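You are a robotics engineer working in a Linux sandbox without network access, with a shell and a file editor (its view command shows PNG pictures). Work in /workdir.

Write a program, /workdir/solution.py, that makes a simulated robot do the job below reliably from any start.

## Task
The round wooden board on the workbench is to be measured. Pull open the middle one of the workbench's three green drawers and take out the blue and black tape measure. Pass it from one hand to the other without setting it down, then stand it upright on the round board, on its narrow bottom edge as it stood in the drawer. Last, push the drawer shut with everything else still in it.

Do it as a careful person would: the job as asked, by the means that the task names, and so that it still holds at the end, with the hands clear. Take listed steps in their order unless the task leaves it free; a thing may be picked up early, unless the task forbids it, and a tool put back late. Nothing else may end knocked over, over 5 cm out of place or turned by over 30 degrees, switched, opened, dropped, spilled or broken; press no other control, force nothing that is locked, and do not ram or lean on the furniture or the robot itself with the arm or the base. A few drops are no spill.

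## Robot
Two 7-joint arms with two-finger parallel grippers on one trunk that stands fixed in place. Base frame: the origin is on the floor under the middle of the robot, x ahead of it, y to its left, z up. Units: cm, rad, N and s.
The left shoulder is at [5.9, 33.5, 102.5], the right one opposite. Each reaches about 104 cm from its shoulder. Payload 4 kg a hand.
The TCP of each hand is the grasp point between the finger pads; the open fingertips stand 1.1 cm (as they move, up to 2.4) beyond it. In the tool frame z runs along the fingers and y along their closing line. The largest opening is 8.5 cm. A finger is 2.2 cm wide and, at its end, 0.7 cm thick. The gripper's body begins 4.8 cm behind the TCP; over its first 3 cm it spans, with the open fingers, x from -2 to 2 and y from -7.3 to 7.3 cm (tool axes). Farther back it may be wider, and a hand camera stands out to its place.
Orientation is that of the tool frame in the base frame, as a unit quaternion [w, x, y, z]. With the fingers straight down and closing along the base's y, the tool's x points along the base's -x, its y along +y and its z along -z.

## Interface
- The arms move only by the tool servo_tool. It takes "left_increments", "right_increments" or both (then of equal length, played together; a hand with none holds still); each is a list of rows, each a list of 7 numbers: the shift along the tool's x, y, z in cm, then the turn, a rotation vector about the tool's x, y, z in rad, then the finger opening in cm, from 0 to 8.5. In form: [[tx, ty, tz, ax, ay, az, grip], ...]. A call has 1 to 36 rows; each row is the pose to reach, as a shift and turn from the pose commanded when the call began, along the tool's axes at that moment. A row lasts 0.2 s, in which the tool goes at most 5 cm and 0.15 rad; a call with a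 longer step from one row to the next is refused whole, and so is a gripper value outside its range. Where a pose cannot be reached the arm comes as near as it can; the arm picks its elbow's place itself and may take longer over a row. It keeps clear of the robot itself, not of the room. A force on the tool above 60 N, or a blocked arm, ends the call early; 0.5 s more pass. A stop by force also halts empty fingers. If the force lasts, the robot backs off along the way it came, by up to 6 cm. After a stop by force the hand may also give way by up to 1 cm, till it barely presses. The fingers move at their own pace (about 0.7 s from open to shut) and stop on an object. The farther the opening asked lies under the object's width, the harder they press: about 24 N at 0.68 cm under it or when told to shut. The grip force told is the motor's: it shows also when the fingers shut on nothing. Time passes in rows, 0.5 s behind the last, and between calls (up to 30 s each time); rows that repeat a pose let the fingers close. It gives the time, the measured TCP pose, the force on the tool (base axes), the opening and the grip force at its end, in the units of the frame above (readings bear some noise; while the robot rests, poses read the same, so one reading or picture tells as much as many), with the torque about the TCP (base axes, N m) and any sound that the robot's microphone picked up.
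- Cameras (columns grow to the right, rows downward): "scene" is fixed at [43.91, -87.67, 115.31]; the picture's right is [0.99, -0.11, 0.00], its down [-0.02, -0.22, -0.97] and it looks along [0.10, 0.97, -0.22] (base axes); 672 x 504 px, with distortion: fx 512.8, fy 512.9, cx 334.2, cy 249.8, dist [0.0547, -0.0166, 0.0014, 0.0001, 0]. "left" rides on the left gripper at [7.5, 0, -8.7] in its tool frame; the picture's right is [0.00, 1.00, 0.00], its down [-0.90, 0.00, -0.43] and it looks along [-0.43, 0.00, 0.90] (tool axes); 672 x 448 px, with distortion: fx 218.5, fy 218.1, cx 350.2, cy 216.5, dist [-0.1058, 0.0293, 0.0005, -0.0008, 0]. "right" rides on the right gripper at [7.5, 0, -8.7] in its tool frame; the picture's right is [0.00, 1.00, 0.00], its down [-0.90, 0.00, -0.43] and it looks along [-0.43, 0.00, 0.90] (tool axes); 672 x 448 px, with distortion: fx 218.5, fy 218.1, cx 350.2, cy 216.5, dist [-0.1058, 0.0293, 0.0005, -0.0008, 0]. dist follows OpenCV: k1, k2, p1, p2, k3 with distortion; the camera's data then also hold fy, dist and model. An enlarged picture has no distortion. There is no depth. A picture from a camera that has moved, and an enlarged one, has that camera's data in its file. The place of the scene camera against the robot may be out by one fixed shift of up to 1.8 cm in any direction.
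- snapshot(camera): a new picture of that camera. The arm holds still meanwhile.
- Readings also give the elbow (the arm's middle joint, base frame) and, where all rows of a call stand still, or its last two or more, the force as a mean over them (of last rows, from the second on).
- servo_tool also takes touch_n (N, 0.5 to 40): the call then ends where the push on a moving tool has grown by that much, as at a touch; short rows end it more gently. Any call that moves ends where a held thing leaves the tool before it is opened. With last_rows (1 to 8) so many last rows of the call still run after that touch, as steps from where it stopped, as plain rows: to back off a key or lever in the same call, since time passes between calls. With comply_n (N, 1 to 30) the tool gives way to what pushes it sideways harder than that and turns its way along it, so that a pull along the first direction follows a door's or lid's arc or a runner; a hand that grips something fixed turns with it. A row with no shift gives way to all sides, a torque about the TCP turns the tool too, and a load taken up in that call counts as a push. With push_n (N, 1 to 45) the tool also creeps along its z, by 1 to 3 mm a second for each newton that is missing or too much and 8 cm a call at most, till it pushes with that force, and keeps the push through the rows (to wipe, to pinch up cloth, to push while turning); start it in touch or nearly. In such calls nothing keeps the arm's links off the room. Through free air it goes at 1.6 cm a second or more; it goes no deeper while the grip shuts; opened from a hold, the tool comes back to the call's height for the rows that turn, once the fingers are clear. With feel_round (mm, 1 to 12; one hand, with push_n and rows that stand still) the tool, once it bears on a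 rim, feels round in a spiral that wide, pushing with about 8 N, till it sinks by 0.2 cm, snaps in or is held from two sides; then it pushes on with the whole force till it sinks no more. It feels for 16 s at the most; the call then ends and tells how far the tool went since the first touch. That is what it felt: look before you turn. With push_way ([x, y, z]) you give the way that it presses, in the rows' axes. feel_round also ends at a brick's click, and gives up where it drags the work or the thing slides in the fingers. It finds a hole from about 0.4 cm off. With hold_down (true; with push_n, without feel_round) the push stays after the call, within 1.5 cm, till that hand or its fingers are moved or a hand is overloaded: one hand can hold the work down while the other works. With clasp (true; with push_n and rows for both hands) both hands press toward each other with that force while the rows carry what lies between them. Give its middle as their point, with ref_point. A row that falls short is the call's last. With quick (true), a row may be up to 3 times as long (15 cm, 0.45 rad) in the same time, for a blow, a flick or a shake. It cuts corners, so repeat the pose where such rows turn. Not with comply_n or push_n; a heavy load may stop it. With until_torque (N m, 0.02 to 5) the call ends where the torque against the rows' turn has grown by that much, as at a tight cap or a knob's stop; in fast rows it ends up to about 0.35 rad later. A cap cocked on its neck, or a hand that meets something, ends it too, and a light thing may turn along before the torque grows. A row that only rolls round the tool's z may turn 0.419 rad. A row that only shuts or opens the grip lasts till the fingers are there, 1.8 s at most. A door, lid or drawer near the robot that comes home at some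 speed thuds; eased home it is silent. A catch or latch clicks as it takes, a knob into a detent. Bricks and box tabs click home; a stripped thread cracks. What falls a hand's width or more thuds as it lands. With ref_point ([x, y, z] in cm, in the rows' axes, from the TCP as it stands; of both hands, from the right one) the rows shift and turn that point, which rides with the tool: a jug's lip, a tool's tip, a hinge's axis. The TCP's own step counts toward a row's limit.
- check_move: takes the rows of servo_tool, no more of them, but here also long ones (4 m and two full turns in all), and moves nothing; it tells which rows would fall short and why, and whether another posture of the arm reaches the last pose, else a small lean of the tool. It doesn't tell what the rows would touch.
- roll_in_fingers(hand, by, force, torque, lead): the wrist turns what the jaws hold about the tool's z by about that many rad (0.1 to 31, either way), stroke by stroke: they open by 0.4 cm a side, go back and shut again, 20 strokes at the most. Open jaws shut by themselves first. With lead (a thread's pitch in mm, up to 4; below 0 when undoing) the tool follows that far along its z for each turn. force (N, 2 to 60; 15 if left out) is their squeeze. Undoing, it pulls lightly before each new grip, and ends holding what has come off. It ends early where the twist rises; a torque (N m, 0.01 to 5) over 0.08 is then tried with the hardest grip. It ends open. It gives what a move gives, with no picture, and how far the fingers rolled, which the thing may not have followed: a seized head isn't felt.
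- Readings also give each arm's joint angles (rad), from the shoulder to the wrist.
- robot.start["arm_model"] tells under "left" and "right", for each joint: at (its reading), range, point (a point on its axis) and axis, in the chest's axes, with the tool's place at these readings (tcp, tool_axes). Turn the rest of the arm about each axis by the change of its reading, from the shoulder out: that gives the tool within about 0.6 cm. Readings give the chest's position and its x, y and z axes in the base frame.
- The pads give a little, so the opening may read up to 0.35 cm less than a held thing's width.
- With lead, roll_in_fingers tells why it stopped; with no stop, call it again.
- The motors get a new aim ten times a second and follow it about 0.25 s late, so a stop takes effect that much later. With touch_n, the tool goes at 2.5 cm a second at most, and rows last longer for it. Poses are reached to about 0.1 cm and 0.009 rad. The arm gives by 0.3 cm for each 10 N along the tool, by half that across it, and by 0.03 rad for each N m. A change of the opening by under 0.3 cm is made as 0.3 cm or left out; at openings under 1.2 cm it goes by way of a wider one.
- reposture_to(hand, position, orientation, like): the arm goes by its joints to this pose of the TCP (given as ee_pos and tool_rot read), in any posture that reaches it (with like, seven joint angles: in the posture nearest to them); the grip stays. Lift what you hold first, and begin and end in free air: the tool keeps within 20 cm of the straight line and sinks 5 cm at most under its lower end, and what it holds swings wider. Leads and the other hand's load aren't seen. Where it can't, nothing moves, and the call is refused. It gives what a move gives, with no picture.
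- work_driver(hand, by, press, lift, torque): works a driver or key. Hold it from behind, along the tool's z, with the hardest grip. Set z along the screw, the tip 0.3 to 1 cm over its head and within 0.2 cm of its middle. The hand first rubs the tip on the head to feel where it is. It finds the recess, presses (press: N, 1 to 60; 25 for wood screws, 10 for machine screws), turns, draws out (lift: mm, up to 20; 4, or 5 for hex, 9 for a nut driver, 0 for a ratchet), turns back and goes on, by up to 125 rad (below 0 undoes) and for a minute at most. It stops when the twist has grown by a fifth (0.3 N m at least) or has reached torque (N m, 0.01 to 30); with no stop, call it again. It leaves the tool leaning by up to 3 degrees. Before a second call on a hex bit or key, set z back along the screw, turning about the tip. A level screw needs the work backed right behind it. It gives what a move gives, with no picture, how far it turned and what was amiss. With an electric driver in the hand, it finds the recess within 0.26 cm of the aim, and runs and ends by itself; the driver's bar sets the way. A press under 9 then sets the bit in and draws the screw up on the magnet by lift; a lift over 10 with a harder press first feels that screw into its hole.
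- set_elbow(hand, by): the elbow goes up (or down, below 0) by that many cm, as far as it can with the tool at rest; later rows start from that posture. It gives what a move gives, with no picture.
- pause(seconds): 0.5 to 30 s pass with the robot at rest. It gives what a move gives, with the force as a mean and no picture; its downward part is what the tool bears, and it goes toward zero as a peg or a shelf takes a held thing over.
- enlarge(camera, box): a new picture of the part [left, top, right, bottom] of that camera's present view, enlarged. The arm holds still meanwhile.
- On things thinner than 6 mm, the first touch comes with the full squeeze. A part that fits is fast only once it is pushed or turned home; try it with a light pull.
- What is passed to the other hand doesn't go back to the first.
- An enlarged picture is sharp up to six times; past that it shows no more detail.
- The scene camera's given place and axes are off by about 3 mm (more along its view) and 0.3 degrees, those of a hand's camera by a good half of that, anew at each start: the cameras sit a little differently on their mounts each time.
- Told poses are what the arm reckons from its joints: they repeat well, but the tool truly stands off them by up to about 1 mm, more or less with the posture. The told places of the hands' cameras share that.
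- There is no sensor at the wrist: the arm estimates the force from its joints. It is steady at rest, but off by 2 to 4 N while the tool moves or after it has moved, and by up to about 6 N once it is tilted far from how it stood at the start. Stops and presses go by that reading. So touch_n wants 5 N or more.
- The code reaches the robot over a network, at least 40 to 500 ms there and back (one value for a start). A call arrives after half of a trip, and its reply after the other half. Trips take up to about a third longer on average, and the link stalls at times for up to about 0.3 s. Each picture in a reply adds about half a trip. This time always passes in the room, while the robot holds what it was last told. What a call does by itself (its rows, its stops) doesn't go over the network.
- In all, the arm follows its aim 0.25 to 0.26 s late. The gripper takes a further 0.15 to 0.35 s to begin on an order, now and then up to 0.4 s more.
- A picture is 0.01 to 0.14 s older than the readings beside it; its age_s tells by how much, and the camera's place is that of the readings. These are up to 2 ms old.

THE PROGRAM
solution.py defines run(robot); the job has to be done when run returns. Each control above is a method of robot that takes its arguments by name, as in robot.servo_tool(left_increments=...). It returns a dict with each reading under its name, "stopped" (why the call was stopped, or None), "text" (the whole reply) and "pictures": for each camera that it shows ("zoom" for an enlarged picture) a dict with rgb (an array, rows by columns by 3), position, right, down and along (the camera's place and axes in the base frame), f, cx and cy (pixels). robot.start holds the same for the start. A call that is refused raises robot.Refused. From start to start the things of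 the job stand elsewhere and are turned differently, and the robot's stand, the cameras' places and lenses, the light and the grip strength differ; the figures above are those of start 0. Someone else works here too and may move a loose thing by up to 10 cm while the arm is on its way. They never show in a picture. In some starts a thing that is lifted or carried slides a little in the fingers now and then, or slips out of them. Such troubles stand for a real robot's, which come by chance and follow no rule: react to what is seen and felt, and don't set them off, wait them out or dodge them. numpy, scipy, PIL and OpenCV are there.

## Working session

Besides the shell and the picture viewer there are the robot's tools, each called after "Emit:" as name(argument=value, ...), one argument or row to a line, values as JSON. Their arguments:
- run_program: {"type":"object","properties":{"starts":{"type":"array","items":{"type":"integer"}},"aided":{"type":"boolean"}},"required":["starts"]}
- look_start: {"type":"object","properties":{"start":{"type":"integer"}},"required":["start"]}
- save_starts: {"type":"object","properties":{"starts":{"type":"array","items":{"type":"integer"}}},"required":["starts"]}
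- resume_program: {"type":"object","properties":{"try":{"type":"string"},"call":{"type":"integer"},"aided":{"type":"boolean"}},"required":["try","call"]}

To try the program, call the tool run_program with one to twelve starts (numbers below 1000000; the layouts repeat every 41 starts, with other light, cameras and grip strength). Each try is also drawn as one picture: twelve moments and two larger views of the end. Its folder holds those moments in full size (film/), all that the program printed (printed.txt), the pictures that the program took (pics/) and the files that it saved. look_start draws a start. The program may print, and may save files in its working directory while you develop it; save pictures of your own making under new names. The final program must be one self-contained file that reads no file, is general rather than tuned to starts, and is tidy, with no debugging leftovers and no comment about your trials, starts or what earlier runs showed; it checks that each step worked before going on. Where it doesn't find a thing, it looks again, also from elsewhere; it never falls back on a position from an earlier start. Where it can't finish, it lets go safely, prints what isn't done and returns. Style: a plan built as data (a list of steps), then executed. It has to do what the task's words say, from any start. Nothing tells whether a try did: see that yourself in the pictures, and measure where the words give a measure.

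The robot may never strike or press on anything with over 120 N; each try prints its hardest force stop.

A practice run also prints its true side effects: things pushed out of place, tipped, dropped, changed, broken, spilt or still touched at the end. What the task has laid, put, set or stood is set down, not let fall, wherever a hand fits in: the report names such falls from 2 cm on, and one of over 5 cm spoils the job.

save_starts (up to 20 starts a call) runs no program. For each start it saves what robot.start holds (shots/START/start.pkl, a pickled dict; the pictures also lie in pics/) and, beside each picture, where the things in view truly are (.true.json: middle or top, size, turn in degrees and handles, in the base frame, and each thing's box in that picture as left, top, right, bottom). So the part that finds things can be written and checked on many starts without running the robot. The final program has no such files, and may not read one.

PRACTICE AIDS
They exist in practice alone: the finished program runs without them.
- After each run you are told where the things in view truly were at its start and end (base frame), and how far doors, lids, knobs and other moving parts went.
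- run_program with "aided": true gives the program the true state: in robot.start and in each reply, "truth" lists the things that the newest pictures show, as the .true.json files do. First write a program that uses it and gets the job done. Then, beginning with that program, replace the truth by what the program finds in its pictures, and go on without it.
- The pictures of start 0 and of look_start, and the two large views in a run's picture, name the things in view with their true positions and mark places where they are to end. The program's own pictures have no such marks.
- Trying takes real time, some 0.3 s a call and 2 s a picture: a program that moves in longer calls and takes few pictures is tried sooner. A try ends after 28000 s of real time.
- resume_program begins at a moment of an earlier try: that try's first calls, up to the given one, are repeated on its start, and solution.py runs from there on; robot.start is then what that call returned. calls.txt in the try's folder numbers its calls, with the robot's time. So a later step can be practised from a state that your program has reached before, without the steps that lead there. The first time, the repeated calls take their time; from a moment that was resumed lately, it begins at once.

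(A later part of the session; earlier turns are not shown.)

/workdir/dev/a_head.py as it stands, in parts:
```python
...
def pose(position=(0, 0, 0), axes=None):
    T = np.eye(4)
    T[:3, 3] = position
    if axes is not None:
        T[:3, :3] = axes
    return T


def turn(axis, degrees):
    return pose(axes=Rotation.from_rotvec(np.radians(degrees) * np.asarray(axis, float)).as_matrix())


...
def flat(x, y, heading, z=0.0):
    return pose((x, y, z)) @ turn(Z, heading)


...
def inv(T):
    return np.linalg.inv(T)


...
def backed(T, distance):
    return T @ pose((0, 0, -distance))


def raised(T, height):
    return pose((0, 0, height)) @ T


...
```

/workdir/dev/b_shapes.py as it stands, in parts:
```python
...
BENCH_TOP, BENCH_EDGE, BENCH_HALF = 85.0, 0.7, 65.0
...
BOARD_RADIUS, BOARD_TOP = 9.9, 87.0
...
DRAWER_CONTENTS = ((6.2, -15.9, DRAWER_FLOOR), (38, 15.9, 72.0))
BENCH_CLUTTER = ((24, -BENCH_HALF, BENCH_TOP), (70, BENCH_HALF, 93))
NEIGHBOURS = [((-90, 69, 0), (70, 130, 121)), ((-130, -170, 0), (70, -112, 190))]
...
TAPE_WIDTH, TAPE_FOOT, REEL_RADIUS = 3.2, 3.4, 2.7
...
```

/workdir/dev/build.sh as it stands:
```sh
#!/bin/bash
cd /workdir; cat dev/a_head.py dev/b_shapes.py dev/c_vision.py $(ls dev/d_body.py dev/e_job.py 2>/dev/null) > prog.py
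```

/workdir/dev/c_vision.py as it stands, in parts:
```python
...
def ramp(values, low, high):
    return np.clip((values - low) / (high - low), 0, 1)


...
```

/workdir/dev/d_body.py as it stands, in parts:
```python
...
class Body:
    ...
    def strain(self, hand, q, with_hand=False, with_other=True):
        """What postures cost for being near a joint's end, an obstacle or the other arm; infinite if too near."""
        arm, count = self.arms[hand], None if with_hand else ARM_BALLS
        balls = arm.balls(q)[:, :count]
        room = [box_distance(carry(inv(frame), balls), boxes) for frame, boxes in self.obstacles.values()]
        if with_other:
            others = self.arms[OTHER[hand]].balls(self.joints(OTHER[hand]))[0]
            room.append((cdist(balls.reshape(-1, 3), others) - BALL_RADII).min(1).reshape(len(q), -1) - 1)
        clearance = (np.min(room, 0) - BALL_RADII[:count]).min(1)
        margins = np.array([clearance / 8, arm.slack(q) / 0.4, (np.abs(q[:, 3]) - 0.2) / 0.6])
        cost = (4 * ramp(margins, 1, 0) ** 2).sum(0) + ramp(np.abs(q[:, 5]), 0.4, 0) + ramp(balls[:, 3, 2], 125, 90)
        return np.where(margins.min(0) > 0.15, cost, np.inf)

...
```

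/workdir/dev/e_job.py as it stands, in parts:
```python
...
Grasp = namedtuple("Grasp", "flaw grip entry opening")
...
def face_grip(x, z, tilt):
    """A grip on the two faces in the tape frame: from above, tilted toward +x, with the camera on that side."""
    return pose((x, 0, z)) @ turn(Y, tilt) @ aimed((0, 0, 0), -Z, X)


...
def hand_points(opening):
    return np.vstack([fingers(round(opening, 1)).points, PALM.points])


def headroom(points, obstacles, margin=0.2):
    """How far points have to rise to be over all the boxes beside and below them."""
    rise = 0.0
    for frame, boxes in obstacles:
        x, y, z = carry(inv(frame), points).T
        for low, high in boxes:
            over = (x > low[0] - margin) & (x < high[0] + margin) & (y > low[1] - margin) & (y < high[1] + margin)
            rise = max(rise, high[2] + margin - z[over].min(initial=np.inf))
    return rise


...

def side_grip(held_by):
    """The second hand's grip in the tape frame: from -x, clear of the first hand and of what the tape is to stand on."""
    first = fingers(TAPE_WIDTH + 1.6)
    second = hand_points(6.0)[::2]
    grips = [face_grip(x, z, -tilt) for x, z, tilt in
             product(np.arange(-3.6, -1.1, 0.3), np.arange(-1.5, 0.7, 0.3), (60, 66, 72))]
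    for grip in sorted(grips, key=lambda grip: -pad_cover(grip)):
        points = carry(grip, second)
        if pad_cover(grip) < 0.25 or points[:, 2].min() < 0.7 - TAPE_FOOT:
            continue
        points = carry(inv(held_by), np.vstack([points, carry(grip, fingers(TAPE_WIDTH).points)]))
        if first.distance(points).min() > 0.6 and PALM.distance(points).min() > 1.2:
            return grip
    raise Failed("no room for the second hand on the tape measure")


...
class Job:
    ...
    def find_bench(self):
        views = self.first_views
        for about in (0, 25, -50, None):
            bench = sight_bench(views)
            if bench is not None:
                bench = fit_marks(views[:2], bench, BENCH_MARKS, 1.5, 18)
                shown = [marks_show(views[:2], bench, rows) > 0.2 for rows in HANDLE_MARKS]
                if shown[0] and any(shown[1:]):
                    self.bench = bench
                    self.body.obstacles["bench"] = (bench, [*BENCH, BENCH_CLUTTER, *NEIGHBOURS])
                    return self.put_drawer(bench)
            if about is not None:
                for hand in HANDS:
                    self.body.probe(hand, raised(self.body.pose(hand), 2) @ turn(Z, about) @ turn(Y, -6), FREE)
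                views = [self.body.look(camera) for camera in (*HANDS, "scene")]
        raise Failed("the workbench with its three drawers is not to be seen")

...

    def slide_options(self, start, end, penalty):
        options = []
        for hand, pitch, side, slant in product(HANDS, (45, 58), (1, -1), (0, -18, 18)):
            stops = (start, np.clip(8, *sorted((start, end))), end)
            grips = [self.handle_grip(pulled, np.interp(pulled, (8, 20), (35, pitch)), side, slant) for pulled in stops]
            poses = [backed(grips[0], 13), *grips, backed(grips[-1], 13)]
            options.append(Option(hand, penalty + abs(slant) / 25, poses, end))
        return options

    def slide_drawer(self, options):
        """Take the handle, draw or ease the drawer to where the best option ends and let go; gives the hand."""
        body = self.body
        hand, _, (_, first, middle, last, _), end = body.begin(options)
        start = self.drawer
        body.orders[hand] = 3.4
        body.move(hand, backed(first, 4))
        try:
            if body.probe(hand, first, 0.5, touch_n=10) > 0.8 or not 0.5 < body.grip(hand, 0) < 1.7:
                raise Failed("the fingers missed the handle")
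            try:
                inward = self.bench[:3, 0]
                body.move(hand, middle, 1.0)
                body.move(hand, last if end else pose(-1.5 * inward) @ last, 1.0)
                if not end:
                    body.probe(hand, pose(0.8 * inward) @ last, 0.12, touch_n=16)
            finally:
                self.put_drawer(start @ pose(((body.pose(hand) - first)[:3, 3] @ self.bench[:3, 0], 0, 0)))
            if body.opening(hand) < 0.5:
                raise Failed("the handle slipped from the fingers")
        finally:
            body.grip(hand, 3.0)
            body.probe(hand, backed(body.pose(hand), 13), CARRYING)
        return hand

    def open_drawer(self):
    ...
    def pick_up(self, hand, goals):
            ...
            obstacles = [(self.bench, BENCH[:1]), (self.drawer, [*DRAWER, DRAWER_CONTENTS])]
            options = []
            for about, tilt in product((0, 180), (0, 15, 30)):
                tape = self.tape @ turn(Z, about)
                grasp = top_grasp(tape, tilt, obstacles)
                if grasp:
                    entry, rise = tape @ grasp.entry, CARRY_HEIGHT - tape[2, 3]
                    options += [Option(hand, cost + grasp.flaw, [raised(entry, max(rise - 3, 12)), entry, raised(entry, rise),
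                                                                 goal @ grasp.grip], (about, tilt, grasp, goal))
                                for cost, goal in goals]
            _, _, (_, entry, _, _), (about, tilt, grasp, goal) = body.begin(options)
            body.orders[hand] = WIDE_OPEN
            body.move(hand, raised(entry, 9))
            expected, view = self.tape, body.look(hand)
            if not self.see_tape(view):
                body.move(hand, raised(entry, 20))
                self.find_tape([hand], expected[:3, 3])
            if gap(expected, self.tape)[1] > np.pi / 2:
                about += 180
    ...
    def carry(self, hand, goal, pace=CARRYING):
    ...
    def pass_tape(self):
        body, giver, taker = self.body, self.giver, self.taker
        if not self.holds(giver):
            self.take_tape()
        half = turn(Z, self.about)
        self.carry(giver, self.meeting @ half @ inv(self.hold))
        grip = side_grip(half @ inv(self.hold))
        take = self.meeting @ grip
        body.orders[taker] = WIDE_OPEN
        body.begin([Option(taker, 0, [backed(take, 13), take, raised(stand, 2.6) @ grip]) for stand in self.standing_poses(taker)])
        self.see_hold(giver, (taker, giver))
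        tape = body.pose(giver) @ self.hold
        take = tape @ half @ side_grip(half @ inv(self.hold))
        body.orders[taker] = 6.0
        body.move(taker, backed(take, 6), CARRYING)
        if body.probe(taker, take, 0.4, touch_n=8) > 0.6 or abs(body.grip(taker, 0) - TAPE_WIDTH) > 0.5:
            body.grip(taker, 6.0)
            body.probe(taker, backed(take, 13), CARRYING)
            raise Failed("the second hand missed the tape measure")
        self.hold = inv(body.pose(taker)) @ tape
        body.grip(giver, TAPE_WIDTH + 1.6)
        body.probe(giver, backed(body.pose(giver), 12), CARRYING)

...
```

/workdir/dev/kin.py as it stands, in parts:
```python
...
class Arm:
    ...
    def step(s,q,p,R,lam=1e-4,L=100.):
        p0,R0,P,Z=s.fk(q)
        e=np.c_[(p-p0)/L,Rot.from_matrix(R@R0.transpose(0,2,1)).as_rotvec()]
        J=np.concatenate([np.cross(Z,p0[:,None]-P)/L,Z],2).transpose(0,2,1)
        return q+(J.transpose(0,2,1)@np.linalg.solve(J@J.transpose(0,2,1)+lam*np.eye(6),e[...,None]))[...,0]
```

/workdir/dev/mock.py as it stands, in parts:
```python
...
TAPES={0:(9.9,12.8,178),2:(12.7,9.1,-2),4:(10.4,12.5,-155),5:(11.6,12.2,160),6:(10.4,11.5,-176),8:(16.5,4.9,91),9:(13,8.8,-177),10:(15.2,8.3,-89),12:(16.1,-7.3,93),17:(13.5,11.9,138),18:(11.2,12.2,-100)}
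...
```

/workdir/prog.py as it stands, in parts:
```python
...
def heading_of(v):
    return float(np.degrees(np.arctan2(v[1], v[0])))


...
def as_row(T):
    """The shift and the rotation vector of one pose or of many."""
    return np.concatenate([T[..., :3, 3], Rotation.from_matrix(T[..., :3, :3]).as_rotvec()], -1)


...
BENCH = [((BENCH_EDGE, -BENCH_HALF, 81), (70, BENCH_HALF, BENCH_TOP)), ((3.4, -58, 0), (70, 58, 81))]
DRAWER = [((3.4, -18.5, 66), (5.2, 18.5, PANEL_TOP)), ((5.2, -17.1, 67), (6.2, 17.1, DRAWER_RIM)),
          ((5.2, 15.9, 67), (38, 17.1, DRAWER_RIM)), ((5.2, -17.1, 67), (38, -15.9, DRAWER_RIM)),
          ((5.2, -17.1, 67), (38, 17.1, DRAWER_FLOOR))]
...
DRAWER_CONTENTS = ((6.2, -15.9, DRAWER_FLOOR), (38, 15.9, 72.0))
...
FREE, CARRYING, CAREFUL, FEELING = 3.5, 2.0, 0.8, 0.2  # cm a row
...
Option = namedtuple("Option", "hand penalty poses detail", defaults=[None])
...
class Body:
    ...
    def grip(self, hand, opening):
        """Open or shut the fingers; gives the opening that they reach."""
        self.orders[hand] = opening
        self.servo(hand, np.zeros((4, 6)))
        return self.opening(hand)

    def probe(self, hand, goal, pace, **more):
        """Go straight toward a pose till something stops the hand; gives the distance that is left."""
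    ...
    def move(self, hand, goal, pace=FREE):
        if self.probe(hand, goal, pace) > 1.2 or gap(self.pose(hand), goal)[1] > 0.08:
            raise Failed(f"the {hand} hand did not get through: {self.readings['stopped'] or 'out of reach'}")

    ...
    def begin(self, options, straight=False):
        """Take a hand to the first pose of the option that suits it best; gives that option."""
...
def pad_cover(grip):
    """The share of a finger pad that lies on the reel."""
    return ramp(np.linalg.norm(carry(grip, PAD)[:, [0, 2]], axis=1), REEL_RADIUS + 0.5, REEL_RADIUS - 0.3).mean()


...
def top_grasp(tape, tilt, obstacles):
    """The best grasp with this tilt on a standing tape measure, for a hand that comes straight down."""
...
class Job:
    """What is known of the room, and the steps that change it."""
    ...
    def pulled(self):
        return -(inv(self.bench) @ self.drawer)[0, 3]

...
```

```bash
cd /workdir; wc -l dev/?_*.py; cat > t3.py <<'E'
import sys; sys.path.insert(0,'dev')
from mock import *
ob=[(np.eye(4)@flat(28,0,0),BENCH[:1]),(np.eye(4),[*DRAWER,DRAWER_CONTENTS])]
for i,t in TAPES.items():
    out=[]
    for about,tilt in product((0,180),(0,15,30)):
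        g=top_grasp(flat(*t,72)@turn(Z,about),tilt,ob)
        out.append('   -   ' if g is None else f'{g.flaw:.1f}/{g.grip[2,3]:.1f}/{pad_cover(g.grip):.2f}/{g.opening:.1f}')
    print(i,t,*out)
E
python3 t3.py
```

```text
  183 dev/a_head.py
   80 dev/b_shapes.py
  286 dev/c_vision.py
  160 dev/d_body.py
  406 dev/e_job.py
 1115 total
0 (9.9, 12.8, 178)    -       -       -       -       -       -   
2 (12.7, 9.1, -2) -0.1/2.6/0.59/5.0 -0.1/2.6/0.60/5.0 0.1/2.6/0.64/5.0 -0.1/2.6/0.59/5.0 -0.1/2.6/0.60/5.0 -0.1/2.6/0.60/5.0
4 (10.4, 12.5, -155) 1.0/3.4/0.38/4.6 4.2/4.3/0.19/4.3    -       -       -       -   
5 (11.6, 12.2, 160) 1.4/3.5/0.40/3.9 2.6/3.9/0.29/4.3    -    0.6/3.3/0.42/4.2 0.4/3.4/0.39/4.2 0.8/2.9/0.53/3.9
6 (10.4, 11.5, -176) 0.2/3.4/0.43/5.0 0.5/3.4/0.41/5.0 3.0/4.0/0.22/5.0 0.2/3.4/0.43/5.0 0.9/3.4/0.39/4.6 2.9/3.9/0.25/4.3
8 (16.5, 4.9, 91) -0.1/2.6/0.59/5.0 -0.1/2.6/0.60/5.0 -0.1/2.6/0.60/5.0 -0.1/2.6/0.59/5.0 -0.1/2.6/0.60/5.0 -0.1/2.6/0.60/5.0
9 (13, 8.8, -177) -0.1/2.6/0.59/5.0 -0.1/2.6/0.60/5.0 -0.1/2.6/0.60/5.0 -0.1/2.6/0.59/5.0 -0.1/2.6/0.60/5.0 0.1/2.7/0.60/5.0
10 (15.2, 8.3, -89) -0.1/2.6/0.59/5.0 -0.1/2.6/0.60/5.0 -0.1/2.6/0.60/5.0 -0.1/2.6/0.59/5.0 -0.1/2.6/0.60/5.0 -0.1/2.6/0.60/5.0
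12 (16.1, -7.3, 93) -0.1/2.6/0.59/5.0 -0.1/2.6/0.60/5.0 -0.1/2.6/0.60/5.0 -0.1/2.6/0.59/5.0 -0.1/2.6/0.60/5.0 -0.1/2.6/0.60/5.0
17 (13.5, 11.9, 138) 0.9/3.6/0.39/5.0 2.4/4.1/0.25/5.0    -    0.0/3.2/0.43/5.0 -0.1/2.6/0.60/5.0 -0.1/2.6/0.60/5.0
18 (11.2, 12.2, -100) 0.4/2.8/0.53/4.2 0.9/3.1/0.48/4.3 6.0/4.4/0.11/4.3 0.1/2.9/0.52/4.6 0.2/3.0/0.55/4.2 2.6/3.8/0.26/4.6
```

```bash
cd /workdir; python3 - <<'E'
s=open('dev/e_job.py').read()
a=s.index('def headroom'); b=s.index('def side_grip')
s=s[:a]+'''def headroom(points, obstacles, margin):
    """How far points have to rise to be over all the boxes beside and below them."""
    rise = 0.0
    for frame, boxes in obstacles:
        x, y, z = carry(inv(frame), points).T
        for low, high in boxes:
            over = (x > low[0] - margin) & (x < high[0] + margin) & (y > low[1] - margin) & (y < high[1] + margin)
            rise = max(rise, high[2] + margin - z[over].min(initial=np.inf))
    return rise


def top_grasp(tape, tilt, obstacles):
    """The best grasp with this tilt on a standing tape measure, for a hand that comes straight down."""
    grasps = []
    for x, gaps, margin in product((0.2, 1.0), product((0.9, 0.5, 0.3, 0.1), repeat=2), (0.5, 0.25, 0.05)):
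        opening = TAPE_WIDTH + sum(gaps)
        entry = pose((0, (gaps[0] - gaps[1]) / 2, 0)) @ face_grip(x, 2.6, tilt)
        rise = headroom(carry(tape @ entry, hand_points(opening)), obstacles, margin)
        grip = face_grip(x, 2.6 + rise, tilt)
        cover = pad_cover(grip)
        tightness = sum(0.15 / (room + 0.1) for room in (*gaps, margin)) + 0.5 * abs(gaps[0] - gaps[1])
        if cover > 0.1:
            grasps.append(Grasp(8 * ramp(cover, 0.5, 0) ** 2 + tightness - 0.3 * x, grip, raised(entry, rise), opening))
    return min(grasps, key=lambda grasp: grasp.flaw, default=None)


'''+s[b:]
open('dev/e_job.py','w').write(s)
E
bash dev/build.sh; time python3 t3.py; timeout 500 python3 dev/mock.py 0
```

```text
0 (9.9, 12.8, 178) 2.6/3.8/0.34/4.4 4.2/4.1/0.25/4.2    -    2.6/3.8/0.34/4.4 3.6/4.0/0.26/4.4    -   
2 (12.7, 9.1, -2) 0.3/2.6/0.59/5.0 0.3/2.8/0.55/5.0 0.5/2.9/0.56/5.0 0.3/2.6/0.59/5.0 0.3/2.8/0.55/5.0 0.3/2.9/0.53/5.0
4 (10.4, 12.5, -155) 1.9/3.4/0.39/4.4 3.9/4.1/0.24/4.4    -    2.6/3.8/0.34/4.4 5.2/4.2/0.20/4.2    -   
5 (11.6, 12.2, 160) 2.1/3.6/0.38/4.0 3.6/4.0/0.26/4.4    -    1.6/3.5/0.37/5.0 1.1/3.4/0.40/4.6 1.6/3.3/0.43/4.0
6 (10.4, 11.5, -176) 0.9/3.5/0.42/5.0 1.5/3.6/0.35/4.6 4.2/4.0/0.22/4.4 0.9/3.5/0.42/5.0 1.9/3.4/0.39/4.4 4.7/4.1/0.20/4.4
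8 (16.5, 4.9, 91) 0.3/2.6/0.59/5.0 0.3/2.8/0.55/5.0 0.3/2.9/0.53/5.0 0.3/2.6/0.59/5.0 0.3/2.8/0.55/5.0 0.3/2.9/0.53/5.0
9 (13, 8.8, -177) 0.3/2.6/0.59/5.0 0.3/2.8/0.55/5.0 0.3/2.9/0.53/5.0 0.3/2.6/0.59/5.0 0.3/2.8/0.55/5.0 0.7/2.8/0.59/5.0
10 (15.2, 8.3, -89) 0.3/2.6/0.59/5.0 0.3/2.8/0.55/5.0 0.3/2.9/0.53/5.0 0.3/2.6/0.59/5.0 0.3/2.8/0.55/5.0 0.3/2.9/0.53/5.0
12 (16.1, -7.3, 93) 0.3/2.6/0.59/5.0 0.3/2.8/0.55/5.0 0.3/2.9/0.53/5.0 0.3/2.6/0.59/5.0 0.3/2.8/0.55/5.0 0.3/2.9/0.53/5.0
17 (13.5, 11.9, 138) 1.5/3.5/0.42/5.0 3.3/4.0/0.27/4.6    -    0.6/3.3/0.42/5.0 0.3/3.0/0.50/5.0 0.4/2.6/0.59/5.0
18 (11.2, 12.2, -100) 1.2/3.2/0.48/4.4 2.3/3.4/0.43/3.8    -    0.8/3.3/0.42/4.2 0.9/3.1/0.50/4.2 2.5/3.5/0.35/4.4
0 (9.9, 12.8, 178) open:l1.6,r1.3,l0.2,r0.5 s=28 take:r0.2,r1.7s,l4.8 pass:r0.7s stan:l1.0,r0.6 clea:r0.3 FAILED push the drawer shut: no clear way for the arm ['l-', 'r-'] short left [ 0.35  1.15  0.07 -0.24 -0.08  2.23 -1.94] t=84 n=35 cpu=6
real	0m2.395s
user	0m2.526s
sys	0m0.052s
Traceback (most recent call last):
  File "/workdir/dev/mock.py", line 50, in one
    step(job); notes.append(step.__name__[:4]+':'+','.join(best)); best.clear()
    ~~~~^^^^^
  File "/workdir/prog.py", line 944, in shut_drawer
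    hand = self.slide_drawer(self.slide_options(self.pulled(), 0, 0))
  File "/workdir/prog.py", line 906, in slide_drawer
    hand, _, (_, first, middle, last, _), end = body.begin(options)
                                                ~~~~~~~~~~^^^^^^^^^
  File "/workdir/prog.py", line 696, in begin
    raise Failed("no clear way for the arm")
prog.Failed: no clear way for the arm
```

```bash
cd /workdir; python3 - <<'E'
s=open('dev/e_job.py').read()
s=s.replace('''            poses = [backed(grips[0], 13), *grips, backed(grips[-1], 13)]
            options.append(Option(hand, penalty + abs(slant) / 25, poses, end))
''','''            poses = [self.off_handle(grips[0]), backed(grips[0], 4.5), *grips, backed(grips[-1], 4.5), self.off_handle(grips[-1])]
            options.append(Option(hand, penalty + abs(slant) / 25, poses, end))
''')
s=s.replace('''    def slide_options(self''','''    def off_handle(self, grip):
        """A pose in free air over the handle, farther back where the bench is near."""
        inward = (inv(self.bench) @ grip)[0, 3]
        return raised(pose(-np.interp(inward, (-20, 0), (0, 7)) * self.bench[:3, 0]) @ backed(grip, 4.5), 9)

    def slide_options(self''')
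s=s.replace('''        hand, _, (_, first, middle, last, _), end = body.begin(options)
        start = self.drawer
        body.orders[hand] = 3.4
        body.move(hand, backed(first, 4))
''','''        hand, _, (_, before, first, middle, last, _, _), end = body.begin(options)
        start = self.drawer
        body.orders[hand] = 3.4
        body.move(hand, before, CARRYING)
''')
s=s.replace('''            body.probe(hand, backed(body.pose(hand), 13), CARRYING)
        return hand
''','''            released = body.pose(hand)
            body.move(hand, backed(released, 4.5), CAREFUL)
            body.move(hand, self.off_handle(released))
        return hand
''')
s=s.replace('''                                                                 goal @ grasp.grip], (about, tilt, grasp, goal))''','''                                                                 goal @ grasp.grip, backed(goal @ grasp.grip, 9)], (about, tilt, grasp, goal))''')
s=s.replace("_, _, (_, entry, _, _), (about","_, _, (_, entry, *_), (about")
s=s.replace("body.probe(giver, backed(body.pose(giver), 12), CARRYING)","body.probe(giver, backed(body.pose(giver), 9), CARRYING)")
open('dev/e_job.py','w').write(s)
E
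bash dev/build.sh; (timeout 560 python3 dev/mock.py $(seq 0 2 40) > /tmp/m0.txt 2>&1 &  timeout 560 python3 dev/mock.py $(seq 1 2 40) > /tmp/m1.txt 2>&1; wait); sort -n /tmp/m0.txt /tmp/m1.txt
```

```text
0 (9.9, 12.8, 178) open:l0.5,r1.0,r0.2,l0.5 s=28 take:r1.7s,l5.1 pass:r0.5 stan:l0.2,r0.8 clea:r0.2 FAILED push the drawer shut: no clear way for the arm ['l-', 'r-'] t=85 n=35 cpu=7
1 (12.7, 9.1, -2) open:l1.3,r0.5,l0.2,r0.5 s=28 take:r0.2,r1.5s,l2.7 pass:r0.4 stan:l0.3,r0.5 clea:r0.2 FAILED push the drawer shut: no clear way for the arm ['l-', 'r-'] t=85 n=36 cpu=7
2 (12.7, 9.1, -2) open:l1.8,r1.5,l0.2,r0.6 s=28 take:r0.3,r6.8s,l7.7 pass:r2.3s FAILED stand it on the round board: no clear way for the arm ['l1.0', 'r-'] t=67 n=29 cpu=6
3 (11.6, 12.2, 160) open:l1.2,r1.9s,r0.2,l0.6 s=28 take:r4.8s,l6.4 pass:r2.2 FAILED stand it on the round board: no clear way for the arm ['l0.2', 'r-'] t=63 n=28 cpu=6
4 (10.4, 12.5, -155) open:l1.5,r0.5,l0.5,r0.5 s=28 take:r0.2,r1.8s,l5.3s pass:r0.7s stan:l0.4,r0.5 clea:l0.1,r0.5 FAILED push the drawer shut: no clear way for the arm ['l-', 'r-'] t=95 n=40 cpu=7
5 (11.6, 12.2, 160) open:l1.0,r0.6,l0.2,r0.5 s=28 take:r0.2,r2.2s,l3.8 pass:r0.8s stan:l0.2,r0.8 clea:r0.3 FAILED push the drawer shut: no clear way for the arm ['l-', 'r-'] t=88 n=37 cpu=7
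6 (10.4, 11.5, -176) open:l1.3,r0.5,l0.3,r0.5 s=28 take:r0.1,r2.1s,l3.5 pass:r0.7s stan:l0.3,r0.7 clea:r0.3 FAILED push the drawer shut: no clear way for the arm ['l-', 'r-'] t=88 n=37 cpu=7
7 (15.2, 8.3, -89) open:l1.8,r1.2,l0.3,r0.6 s=28 take:r0.2,r4.5s,l5.1 pass:r3.2s FAILED stand it on the round board: no clear way for the arm ['l0.2', 'r-'] t=70 n=29 cpu=6
8 (16.5, 4.9, 91) open:l1.9,r1.5,l0.2,r0.6 s=28 take:r0.3,r1.9s,l2.6 pass:r0.8s stan:l0.3,r0.7 clea:r0.5 FAILED push the drawer shut: no clear way for the arm ['l-', 'r-'] t=90 n=37 cpu=7
9 (13, 8.8, -177) open:l0.5,r0.8,r0.2,l0.5 s=28 take:r2.5s,l3.8s pass:r1.0s stan:l0.2,r1.1 clea:r0.5 FAILED push the drawer shut: no clear way for the arm ['l-', 'r-'] t=89 n=37 cpu=7
10 (15.2, 8.3, -89) open:l-,r0.7,l0.2,r0.5 s=28 take:l3.4,r4.9s pass:l1.4 stan:r0.6s,l3.2 clea:l0.8s FAILED push the drawer shut: no clear way for the arm ['l-', 'r-'] t=93 n=37 cpu=6
11 (9.9, 12.8, 178) open:l3.8s,r0.6,l0.3,r0.5 s=28 take:r0.2,r2.4s,l6.3 pass:r1.4s stan:l0.1,r1.9 clea:r0.5 FAILED push the drawer shut: no clear way for the arm ['l-', 'r-'] t=87 n=37 cpu=6
12 (16.1, -7.3, 93) open:l0.9,r0.5,l0.2,r0.5 s=28 take:r0.2,r1.7s,l2.5 pass:r0.4 stan:l0.2,r0.5 clea:r0.2 FAILED push the drawer shut: no clear way for the arm ['l-', 'r-'] t=90 n=36 cpu=7
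13 (10.4, 12.5, -155) open:l1.3s,r4.3s,r0.2,l1.0 s=28 take:r6.8s,l10.4s pass:r3.8s FAILED stand it on the round board: no clear way for the arm ['l0.3', 'r-'] t=83 n=33 cpu=5
14 (11.6, 12.2, 160) open:l1.0s,r-,l1.1 s=28 take:r5.0s,l12.2 pass:r2.0s stan:l0.2,r2.4 clea:r0.8 FAILED push the drawer shut: no clear way for the arm ['l-', 'r-'] t=86 n=36 cpu=5
15 (10.4, 11.5, -176) open:l1.2,r7.2s,r0.2,l0.5 s=28 take:r1.7s,l3.9s pass:r0.7s stan:l2.4,r0.2 clea:r0.3 FAILED push the drawer shut: no clear way for the arm ['l-', 'r-'] t=89 n=38 cpu=6
16 (16.5, 4.9, 91) open:l4.0s,r0.6,l0.2,r0.5 s=28 take:l0.1,l6.4s,r8.0s pass:l2.1 FAILED stand it on the round board: no clear way for the arm ['r0.3', 'l-'] t=71 n=30 cpu=6
17 (13.5, 11.9, 138) open:l1.9,r0.8,l0.3,r0.7 s=28 take:r0.2,r2.2s,l2.9 pass:r0.8s stan:l0.1,r0.4 clea:r0.3 FAILED push the drawer shut: no clear way for the arm ['l-', 'r-'] t=89 n=37 cpu=7
18 (11.2, 12.2, -100) open:l1.2,r1.8,r0.2,l0.6 s=28 take:r6.5s,l8.8s pass:r3.2 FAILED stand it on the round board: no clear way for the arm ['l0.8', 'r-'] t=72 n=30 cpu=5
19 (16.1, -7.3, 93) open:l1.5,r0.8,l0.2,r0.7 s=28 take:r0.2,r1.8s,l2.4 pass:r0.6s stan:l0.2,r0.3 clea:r0.4 FAILED push the drawer shut: no clear way for the arm ['l-', 'r-'] t=93 n=37 cpu=7
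20 (13.5, 11.9, 138) open:l1.3,r0.6,l0.2,r0.5 s=28 take:r0.2,r1.6s,l2.6 pass:r0.6s stan:l0.2,r0.3 clea:r0.2 FAILED push the drawer shut: no clear way for the arm ['l-', 'r-'] t=88 n=36 cpu=7
21 (11.2, 12.2, -100) open:l1.9,r1.6,l0.2,r0.8 s=28 take:r0.3,r1.6s,l4.0 pass:r0.7s stan:l0.3,r0.2 clea:r0.4 FAILED push the drawer shut: no clear way for the arm ['l-', 'r-'] t=89 n=37 cpu=7
22 (9.9, 12.8, 178) open:l1.1,r0.5,l0.2,r0.5 s=28 take:r0.2,r1.6s,l5.3 pass:r0.9s stan:l0.2,r0.6 clea:r0.4 FAILED push the drawer shut: no clear way for the arm ['l-', 'r-'] t=88 n=37 cpu=7
23 (12.7, 9.1, -2) open:l5.2,r0.6,l0.3,r0.5 s=28 take:r0.1,r1.8s,l2.7 pass:r0.7s stan:l0.2,r0.6 clea:r0.4 FAILED push the drawer shut: no clear way for the arm ['l-', 'r-'] t=87 n=37 cpu=7
24 (10.4, 12.5, -155) open:l1.2,r0.5,l0.2,r0.5 s=28 take:r0.2,r1.8s,l5.3s pass:r0.8s stan:l0.4,r0.7 clea:l0.1,r0.5 FAILED push the drawer shut: no clear way for the arm ['l-', 'r-'] t=94 n=40 cpu=7
25 (11.6, 12.2, 160) open:l1.2,r0.5,l0.2,r0.5 s=28 take:r0.2,r2.4,l4.2 pass:r1.1 stan:l0.2,r2.2 clea:r0.3 FAILED push the drawer shut: no clear way for the arm ['l-', 'r-'] t=84 n=36 cpu=7
26 (10.4, 11.5, -176) open:l-,r2.7s,l0.1,r1.3 s=21 take:l0.3,l4.4s,r7.4s pass:l1.2s stan:r0.4,l0.3 clea:l0.8s FAILED push the drawer shut: no clear way for the arm ['l-', 'r-'] t=105 n=42 cpu=5
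27 (16.5, 4.9, 91) open:l2.8,r0.4,l0.2,r0.5 s=28 take:l0.1,l4.5,r6.0s pass:l2.4s FAILED stand it on the round board: no clear way for the arm ['r0.3', 'l-'] t=75 n=33 cpu=6
28 (13, 8.8, -177) open:l1.3,r-,r0.2,l0.5 s=28 take:r1.6s,l2.9s pass:r0.6s stan:l0.2,r0.1 clea:r0.2 FAILED push the drawer shut: no clear way for the arm ['l-', 'r-'] t=84 n=37 cpu=6
29 (15.2, 8.3, -89) open:l2.9,r0.6,l0.2,r0.5 s=28 take:r0.2,r3.8s,l4.5 pass:r2.6s FAILED stand it on the round board: no clear way for the arm ['l0.2', 'r-'] t=71 n=29 cpu=6
30 (16.1, -7.3, 93) open:l4.2,r0.5,l0.2,r0.5 s=28 take:r0.2,r1.1,l2.0 pass:r0.3 stan:l0.2,r0.3 clea:r0.3 FAILED push the drawer shut: no clear way for the arm ['l-', 'r-'] t=90 n=36 cpu=7
31 (13.5, 11.9, 138) open:l1.8,r1.6,l0.2,r0.6 s=28 take:r0.3,r3.6,l4.3 pass:r2.8 FAILED stand it on the round board: no clear way for the arm ['l0.1', 'r-'] t=68 n=29 cpu=6
32 (11.2, 12.2, -100) open:l3.1,r0.5,l0.4,r0.5 s=28 take:r0.2,r2.1s,l5.2s pass:r1.1s stan:l0.5,r1.4 clea:r0.5 FAILED push the drawer shut: no clear way for the arm ['l-', 'r-'] t=94 n=39 cpu=7
33 (9.9, 12.8, 178) open:l2.3s,r0.5,l0.4,r0.5 s=28 take:r0.2,r4.0,l7.8s pass:r3.4 FAILED stand it on the round board: no clear way for the arm ['l0.3', 'r-'] t=72 n=30 cpu=6
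34 (12.7, 9.1, -2) open:l1.8,r1.5,l0.2,r0.6 s=28 take:r0.3,r3.1,l4.1 pass:r1.8 FAILED stand it on the round board: no clear way for the arm ['l0.2', 'r-'] t=67 n=29 cpu=6
35 (10.4, 12.5, -155) open:l2.9,r0.5,l0.2,r0.5 s=28 take:r0.2,r2.9s,l7.6 pass:r2.1s stan:l0.3,r2.9 clea:r0.5 FAILED push the drawer shut: no clear way for the arm ['l-', 'r-'] t=85 n=36 cpu=6
36 (11.6, 12.2, 160) open:l1.2,r2.3,r0.2,l0.5 s=28 take:r3.3,l4.9 pass:r1.4 stan:l0.2,r3.2 clea:r0.6 FAILED push the drawer shut: no clear way for the arm ['l-', 'r-'] t=82 n=35 cpu=7
37 (10.4, 11.5, -176) open:l1.3,r1.8,r0.2,l0.6 s=28 take:r1.5s,l3.5s pass:r0.5 stan:l0.7,r0.7 clea:r0.2 FAILED push the drawer shut: no clear way for the arm ['l-', 'r-'] t=90 n=37 cpu=7
38 (16.5, 4.9, 91) open:l2.2,r1.2,l0.3,r0.5 s=25 take:r0.2,r1.3s,l1.9 pass:r0.3 stan:l0.2,r0.5 clea:r0.2 FAILED push the drawer shut: no clear way for the arm ['l-', 'r-'] t=86 n=36 cpu=7
39 (13, 8.8, -177) open:l3.4s,r0.5,l0.3,r0.5 s=28 take:r0.2,r1.6s,l2.4 pass:r0.6s stan:l0.2,r0.5 clea:r0.4 FAILED push the drawer shut: no clear way for the arm ['l-', 'r-'] t=85 n=37 cpu=7
40 (15.2, 8.3, -89) open:l2.2,r1.3,l0.2,r0.5 s=25 take:r0.2,r3.3,l3.8 pass:r2.1 FAILED stand it on the round board: no clear way for the arm ['l0.2', 'r-'] t=69 n=29 cpu=6
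```

```bash
cd /workdir; python3 - <<'E'
s=open('dev/b_shapes.py').read()
s=s.replace('''BENCH_CLUTTER = ((24, -BENCH_HALF, BENCH_TOP), (70, BENCH_HALF, 93))''','''BENCH_CLUTTER = [((18, -BENCH_HALF, BENCH_TOP), (70, -33, 94)), ((24, 10, BENCH_TOP), (70, BENCH_HALF, 93)),
                 ((9, -33, BENCH_TOP), (52, 10, BOARD_TOP)), ((52, -BENCH_HALF, BENCH_TOP), (70, BENCH_HALF, 102))]''')
open('dev/b_shapes.py','w').write(s)
s=open('dev/e_job.py').read()
s=s.replace("[*BENCH, BENCH_CLUTTER, *NEIGHBOURS]","BENCH + BENCH_CLUTTER + NEIGHBOURS")
open('dev/e_job.py','w').write(s)
s=open('dev/d_body.py').read()
s=s.replace('''for frame, boxes in self.obstacles.values()]''','''for name, (frame, boxes) in self.obstacles.items()
                if with_hand or name != "drawer"]''')
open('dev/d_body.py','w').write(s)
E
cat > dev/all.sh <<'E'
cd /workdir; bash dev/build.sh; (timeout 560 python3 dev/mock.py $(seq 0 2 40) > /tmp/m0.txt 2>&1 &  timeout 560 python3 dev/mock.py $(seq 1 2 40) > /tmp/m1.txt 2>&1; wait); sort -n /tmp/m0.txt /tmp/m1.txt > /tmp/m.txt
E
bash dev/all.sh; cut -d')' -f2- /tmp/m.txt | sed 's/open:.*s=/s=/' | nl -v0 -w2
```

```text
 0	 s=28 take:r1.8s,l5.3 pass:r0.9 stan:l0.2,r1.8 clea:r0.2 shut:l1.2s,r2.1s clea:l0.4 t=111 n=46 cpu=8
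 1	 s=28 take:r0.2,r1.6s,l2.6 pass:r0.4 stan:l0.3,r0.7 clea:r0.2 shut:l2.0s,r1.4s clea:r0.4 t=116 n=48 cpu=8
 2	 s=28 take:r0.3,r2.1s,l2.8 pass:r0.8s stan:l0.2,r0.6 clea:r0.3 shut:l2.6s,r2.1s clea:r0.3 t=116 n=49 cpu=9
 3	 s=28 take:r2.2s,l3.7 pass:r1.1s stan:l0.2,r0.6 clea:r0.6 shut:l2.0s,r2.4s clea:l0.3 t=111 n=47 cpu=8
 4	 s=28 take:r0.2,r1.9s,l5.6s pass:r0.9s stan:l0.4,r0.9 clea:l0.1,r0.4 shut:l2.2s,r1.4s clea:r0.3 t=123 n=52 cpu=9
 5	 s=28 take:r0.2,r2.4s,l3.9 pass:r0.6s stan:l0.2,r0.4 clea:r0.3 shut:l1.7s,r1.4s clea:r0.9s t=120 n=50 cpu=10
 6	 s=28 take:r0.1,r2.3s,l3.6 pass:r0.7s stan:l0.3,r0.8 clea:r0.3 shut:l1.9s,r1.4s clea:r1.0s t=120 n=50 cpu=9
 7	 s=28 take:r0.2,r1.9s,l2.4 pass:r0.7s stan:l0.2,r0.5 clea:r0.4 shut:l2.6s,r2.0s clea:r0.9s t=117 n=50 cpu=9
 8	 s=28 take:r0.3,r2.0s,l2.5 pass:r0.9s stan:l0.3,r1.3 clea:r0.5 shut:l2.8s,r2.0s clea:r0.9s t=119 n=50 cpu=8
 9	 s=28 take:r2.5s,l3.5s pass:r1.0s stan:l0.2,r1.0 clea:r0.4 shut:l1.2s,r1.5 clea:l0.4 t=113 n=47 cpu=8
10	 s=28 take:l2.2s,r3.5s pass:l0.8s stan:r0.5s,l1.1 clea:l0.3 shut:l2.7s,r1.7s clea:r0.3 t=122 n=50 cpu=8
11	 s=28 take:r0.2,r1.9s,l5.8 pass:r0.7s stan:l0.1,r0.9 clea:r0.5 shut:l4.3s,r1.4s clea:r0.7 t=114 n=48 cpu=8
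12	 s=28 take:r0.2,r1.9s,l2.6 pass:r0.5 stan:l0.2,r1.1 clea:r0.2 shut:l1.7s,r1.4s clea:r1.1s t=125 n=49 cpu=9
13	 s=28 take:r5.3s,l8.9s pass:r1.9s stan:l0.3,r1.2 clea:r0.7 shut:l1.6s,r2.2s clea:l0.4 t=131 n=52 cpu=7
14	 s=28 take:r5.5s,l12.7 pass:r2.3s stan:l0.3,r1.3 clea:r0.3 shut:l0.9,r- clea:l0.3 t=114 n=47 cpu=6
15	 s=28 take:r1.8s,l4.0s pass:r0.7s stan:l2.4,r0.8 clea:r0.3 shut:l2.0s,r3.6s clea:l0.3 t=117 n=49 cpu=8
16	 s=28 take:l0.1,l2.3s,r3.4 pass:l1.0s stan:r0.3,l1.2 clea:l0.4 shut:l4.4s,r1.5s clea:r0.3 t=118 n=50 cpu=8
17	 s=28 take:r0.2,r2.4s,l2.9 pass:r0.9s stan:l0.1,r1.1 clea:r0.3 shut:l2.0s,r1.4s clea:r0.4 t=120 n=49 cpu=8
18	 s=28 take:r2.1s,l4.1 pass:r0.8s stan:l0.9,r0.9 clea:r0.5 shut:l2.0s,r2.1 clea:l0.3 t=112 n=47 cpu=8
19	 s=28 take:r0.2,r2.2s,l2.7 pass:r1.3s stan:l0.2,r1.2 clea:r0.5 shut:l2.4s,r1.2s clea:r0.8s t=120 n=49 cpu=8
20	 s=28 take:r0.2,r1.7s,l2.5 pass:r0.7s stan:l0.2,r1.0 clea:r0.4 shut:l2.0s,r1.3s clea:r1.1s t=120 n=50 cpu=8
21	 s=28 take:r0.3,r1.7s,l4.0 pass:r0.7s stan:l0.3,r0.8 clea:r0.4 shut:l2.7s,r2.1s clea:r0.9s t=118 n=50 cpu=8
22	 s=28 take:r0.2,r1.7s,l5.5 pass:r1.3s stan:l0.2,r1.5 clea:r0.4 shut:l2.0s,r1.3s clea:r1.1s t=119 n=50 cpu=8
23	 s=28 take:r0.1,r1.9s,l2.6 pass:r0.5 stan:l0.2,r1.0 clea:r0.8s shut:l2.8s,r1.7s clea:r0.9s t=118 n=50 cpu=8
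24	 s=28 take:r0.2,r1.8s,l5.4s pass:r0.7s stan:l0.4,r0.8 clea:l0.1,r0.4 shut:l2.2s,r1.4s clea:r0.8 t=127 n=52 cpu=8
25	 s=28 take:r0.2,r1.9s,l3.6 pass:r0.8s stan:l0.3,r0.9 clea:r0.3 shut:l2.0s,r1.4s clea:r0.8 t=120 n=48 cpu=8
26	 s=21 take:l0.3,l4.9s,r7.9s pass:l1.5s stan:r0.4,l0.3 clea:l0.7s shut:l2.6s,r0.9 clea:l0.1,r0.7s t=130 n=55 cpu=6
27	 s=28 take:l0.1,l2.1s,r3.3 pass:l0.9s stan:r0.3,l1.1 clea:l0.5 shut:l4.2s,r1.4s clea:r0.3 t=121 n=51 cpu=8
28	 s=28 take:r1.7s,l2.9s pass:r0.7s stan:l0.2,r0.3 clea:r0.4 shut:l2.1s,r2.2 clea:l0.3 t=112 n=49 cpu=7
29	 s=28 take:r0.2,r2.2s,l2.7 pass:r0.8s stan:l0.2,r0.7 clea:r0.4 shut:l4.3s,r1.4s clea:r0.7 t=119 n=49 cpu=8
30	 s=28 take:r0.2,r1.2,l1.9 pass:r0.3 stan:l0.2,r0.4 clea:r0.3 shut:l2.0s,r1.4s clea:r0.9 t=122 n=48 cpu=8
31	 s=28 take:r0.3,r2.0s,l2.6 pass:r0.8s stan:l0.1,r1.3 clea:r0.6 shut:l2.6s,r1.8 clea:r0.3 t=114 n=48 cpu=8
32	 s=28 take:r0.2,r1.9s,l4.8 pass:r0.7s stan:l0.1,r1.0 clea:r0.5 shut:l4.1s,r1.4s clea:r0.8 t=115 n=48 cpu=7
33	 s=28 take:r0.2,r2.2s,l6.2s pass:r1.2s stan:l0.3,r2.1 clea:r0.5 shut:l2.8s,r1.2s clea:r0.9s t=122 n=51 cpu=7
34	 s=28 take:r0.3,r2.1s,l2.9 pass:r0.7s stan:l0.2,r0.5 clea:r0.4 shut:l2.6s,r2.1s clea:r0.9s t=119 n=50 cpu=8
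35	 s=28 take:r0.2,r2.0s,l6.6 pass:r1.3s stan:l0.3,r1.7 clea:r0.7 shut:l4.3s,r1.4s clea:r0.3 t=121 n=50 cpu=7
36	 s=28 take:r2.2s,l3.7 pass:r0.6s stan:l0.2,r0.3 clea:r0.3 shut:l2.0s,r3.4s clea:l0.3 t=112 n=47 cpu=7
37	 s=28 take:r1.6s,l3.6s pass:r0.5 stan:l0.7,r1.2 clea:r0.2 shut:l2.0s,r2.7s clea:l0.3 t=116 n=48 cpu=7
38	 s=25 take:r0.2,r1.4s,l2.0 pass:r0.6s stan:l0.2,r0.9 clea:r0.4 shut:l2.3s,r1.4s clea:r0.9 t=117 n=49 cpu=8
39	 s=28 take:r0.2,r1.7s,l2.3 pass:r0.6s stan:l0.2,r0.5 clea:r0.3 shut:l4.4s,r1.6s clea:r0.3 t=116 n=48 cpu=7
40	 s=25 take:r0.2,r2.0s,l2.5 pass:r0.9s stan:l0.2,r1.1 clea:r0.5 shut:l2.3s,r1.4s clea:r0.9 t=117 n=49 cpu=8
```

```bash
cd /workdir; cat > dev/trailer.py <<'E'


# ================================================================ development wrapper
import pickle as _pickle
np.set_printoptions(precision=2, suppress=True, linewidth=200)
_LOG, _SHOTS, _STATE = [], [], {"truth": {}}
VERBOSE = False


def _say(*a, show=False):
    line = f"[{_STATE.get('n', 0)} {_STATE.get('t', 0):.0f}s] " + " ".join(map(str, a))
    _LOG.append(line)
    if VERBOSE or show:
        print(line)


class _Proxy:
    def __init__(s, r):
        s.r, s.start, s.Refused, s.n = r, r.start, r.Refused, 0
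        s.note(r.start)

    def note(s, reply):
        if reply.get("pictures"):
            _STATE["truth"] = {t["name"]: t for t in reply.get("truth", [])}

    def __getattr__(s, name):
        def call(**kw):
            s.n += 1
            _STATE["n"] = s.n
            if s.n > 260:
                raise RuntimeError("budget")
            try:
                reply = getattr(s.r, name)(**kw)
            except s.Refused as e:
                _say("REFUSED", name, str(e)[:150], show=True)
                raise
            _STATE["t"] = reply.get("t", _STATE.get("t", 0))
            s.note(reply)
            extra = [l for l in reply["text"].split("\n") if l and not l.startswith(("left_", "right_", "chest", "t:", "taken"))]
            if name == "snapshot":
                b = _STATE["job"].body
                _SHOTS.append(dict(n=s.n, cam=kw["camera"], pic={k: v for k, v in reply["pictures"][kw["camera"]].items() if k != "rgb"}, truth=_STATE["truth"],
                                   readings={k: v for k, v in b.readings.items() if k not in ("pictures", "arm_model")},
                                   known={k: np.copy(v) for k, v in vars(_STATE["job"]).items() if isinstance(v, np.ndarray)}, step=_STATE.get("step")))
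            else:
                h = kw.get("hand") or ("left" if "left_increments" in kw else "right")
                _LOG.append(f"    {s.n} {name[:4]} {h[0]} p={np.array(reply[h + '_ee_pos'])} w={reply['left_gripper_width']},{reply['right_gripper_width']} F={np.array(reply[h + '_force'])} q={np.array(reply[h + '_joint angles'])}")
                if extra:
                    _say(name[:4], h, " | ".join(extra)[:260], show=not ("touch_n" in kw and kw["touch_n"] in (6, 16)))
            return reply
        return call


def _true(name):
    return next((t for k, t in _STATE["truth"].items() if name in k), None)


def _tape_error(T):
    t = _true("tape")
    if t is None:
        return ""
    return f"err {(np.array(t['centre']) - T[:3, 3]) @ T[:3, :3]} yaw {(heading_of(T[:3, 0]) - t['yaw'] + 180) % 360 - 180:.0f} tilt {np.degrees(np.arccos(np.clip(T[2, 2], -1, 1))):.0f}/{t['tilt']}"


def _hook(name, report):
    plain = getattr(Job, name)

    def hooked(job, *a, **k):
        before = None if job.hold is None else job.hold.copy()
        out = plain(job, *a, **k)
        _say(name, report(job, before, *a))
        return out
    setattr(Job, name, hooked)


def _rel(job):
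    if job.tape is None:
        return "NONE"
    T = inv(job.drawer) @ job.tape
    return f"{T[:3, 3]} {heading_of(T[:3, 0]):.0f} " + _tape_error(job.tape)


_hook("see_tape", lambda job, *a: _rel(job))
_hook("see_drawer", lambda job, *a: f"s={job.pulled():.2f} " + (f"err {np.array(_true('drawer')['handles'][0][:2]) - job.drawer[:2, 3]}" if _true("drawer") else ""))
_hook("see_board", lambda job, *a: f"{job.board} " + (f"err {(np.array(_true('board')['centre']) - job.board)[:2]}" if _true("board") and job.board is not None else ""))
_hook("see_hold", lambda job, before, hand, *a: f"moved {as_row(inv(before) @ job.hold)[[0, 2, 4]] * (1, 1, 57.3)} " + _tape_error(job.body.pose(hand) @ job.hold) + " prior " + _tape_error(job.body.pose(hand) @ before))
_plain_init = Job.__init__


def _init(job, robot):
    _STATE["job"] = job
    _plain_init(job, robot)


Job.__init__ = _init


def _named(name, step):
    def go(job, *a):
        _STATE["step"] = name
        _say("==", name)
        return step(job, *a)
    return go


PLAN = [(name, _named(name, step), *rest) for name, step, *rest in PLAN]
_plain_run = run


def run(robot):
    try:
        _plain_run(_Proxy(robot))
    finally:
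        open("log.txt", "w").write("\n".join(_LOG) + "\n")
        _pickle.dump(_SHOTS, open("shots.pkl", "wb"))
E
cat > dev/dev.sh <<'E'
cd /workdir; bash dev/build.sh; cat prog.py dev/trailer.py > solution.py
E
bash dev/dev.sh
```

```text
(no output)
```

Emit:
run_program(
  starts=[9],
  aided=true,
)

```text
start 9: the program ran to its end; ended at 99 s after 43 calls; force stops 0; side effects: tape is still touched; picture: runs/011_start9/film.png
truly, at the start (base frame, cm): measuring drawer middle [81.9, -2.0, 71.5], slid to 0.0 (shut 0.0, open 32.0); cherry cheese board middle [93.6, -16.6, 86.0], turned 151.0 degrees
truly, at the end (base frame, cm): measuring drawer middle [54.0, -2.0, 71.5], slid to 27.92 (shut 0.0, open 32.0); tape measure middle [89.1, -18.9, 94.9], turned -170.0 degrees; cherry cheese board middle [93.6, -16.6, 86.0], turned 151.0 degrees; dust mask middle [105.0, -38.0, 88.2], turned 90.0 degrees; hand brush middle [91.5, -48.9, 88.9], turned 92.0 degrees; sanding disc middle [93.5, 7.8, 85.6], turned -82.0 degrees; lathe parts drawer middle [81.9, -39.2, 71.5], slid to 0.0 (shut 0.0, open 32.0); sanding block middle [108.2, 1.9, 86.4], turned -174.0 degrees; pencil middle [114.5, -31.0, 85.4], turned 93.0 degrees; paint brush middle [116.5, -7.0, 85.7], turned 94.0 degrees; calliper leg middle [71.6, -4.4, 68.9], turned to 0.0 degrees (shut 0.0, open 70.0); outside callipers middle [68.1, -2.6, 68.9], turned 90.0 degrees; sanding disc middle [93.5, 15.0, 85.6], turned -91.0 degrees; disc tray middle [93.5, 15.0, 85.9], turned 90.0 degrees; sanding block middle [107.6, 10.7, 86.4], turned -179.0 degrees; tool rest middle [65.4, 78.4, 103.6], turned to -0.0 degrees (shut -30.0, open 10.0)
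truly, parts that move: measuring drawer slides from 0 (shut) to 320 (open) mm: 0 at the start, 0 to 279.2 on the way, 279.2 at the end; calliper leg turns from 0 (shut) to 70 (open) degrees: 0 at the start, 0 to 0 on the way, 0 at the end; finishes cupboard door turns from 0 (shut) to 105 (open) degrees: 0 at the start, 0 to 0 on the way, 0 at the end; abrasives drawer slides from 0 (shut) to 320 (open) mm: 0 at the start, 0 to 0 on the way, 0 at the end; lathe parts drawer slides from 0 (shut) to 320 (open) mm: 0 at the start, 0 to 0 on the way, 0 at the end; rest clamp lever turns from 0 (shut) to 70 (open) degrees: 0 at the start, 0 to 0 on the way, 0 at the end; tool rest turns from -30 (shut) to 10 (open) degrees: -0 at the start, -0 to -0 on the way, -0 at the end
6.283]
[5 15s] serv left left joints allow a turn about the tool's z of: [2.793, -5.76]
[6 20s] serv left left joints allow a turn about the tool's z of: [1.047, -5.061]
[7 22s] serv left left joints allow a turn about the tool's z of: [1.047, -5.061]
[8 24s] serv left left joints allow a turn about the tool's z of: [1.047, -4.887]
[9 26s] serv left left joints allow a turn about the tool's z of: [0.873, -6.283]
[10 31s] serv right right joints allow a turn about the tool's z of: [4.712, -1.571]
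[11 34s] serv left left joints allow a turn about the tool's z of: [1.396, -6.283]
[12 37s] serv left left joints allow a turn about the tool's z of: [1.396, -6.283]
[14 39s] serv left left joints allow a turn about the tool's z of: [1.571, -6.283]
[16 42s] serv left left joints allow a turn about the tool's z of: [2.094, -5.411]
[18 50s] serv left left joints allow a turn about the tool's z of: [4.538, -3.316]
[19 51s] serv left left joints allow a turn about the tool's z of: [4.538, -3.316]
[21 53s] serv left left joints allow a turn about the tool's z of: [4.538, -3.316]
[22 55s] serv left left joints allow a turn about the tool's z of: [4.538, -3.316]
[23 59s] serv left left joints allow a turn about the tool's z of: [4.538, -3.316]
[24 61s] serv left left joints allow a turn about the tool's z of: [4.538, -3.316]
[25 63s] serv left left joints allow a turn about the tool's z of: [4.538, -3.316]
[26 65s] serv left left joints allow a turn about the tool's z of: [4.538, -3.316]
[27 69s] serv left left joints allow a turn about the tool's z of: [5.585, -1.222]
[32 78s] serv right right joints allow a turn about the tool's z of: [5.585, -0.349]
[33 82s] serv right right joints allow a turn about the tool's z of: [5.585, -0.349]
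[34 84s] serv right right joints allow a turn about the tool's z of: [5.585, -0.349]
[35 86s] serv left left joints allow a turn about the tool's z of: [5.585, -1.222]
[36 88s] serv left left joints allow a turn about the tool's z of: [5.585, -1.222]
[37 92s] serv left left joints allow a turn about the tool's z of: [4.538, -1.745]
[38 96s] serv right right joints allow a turn about the tool's z of: [6.283, -2.094]
[40 97s] serv right right joints allow a turn about the tool's z of: [6.109, -2.967]
[42 99s] serv right right joints allow a turn about the tool's z of: [6.109, -2.967]
stand it on the round board: the round board is not to be seen
Not done: stand it on the round board; move the hands away; push the drawer shut; clear the hands
```

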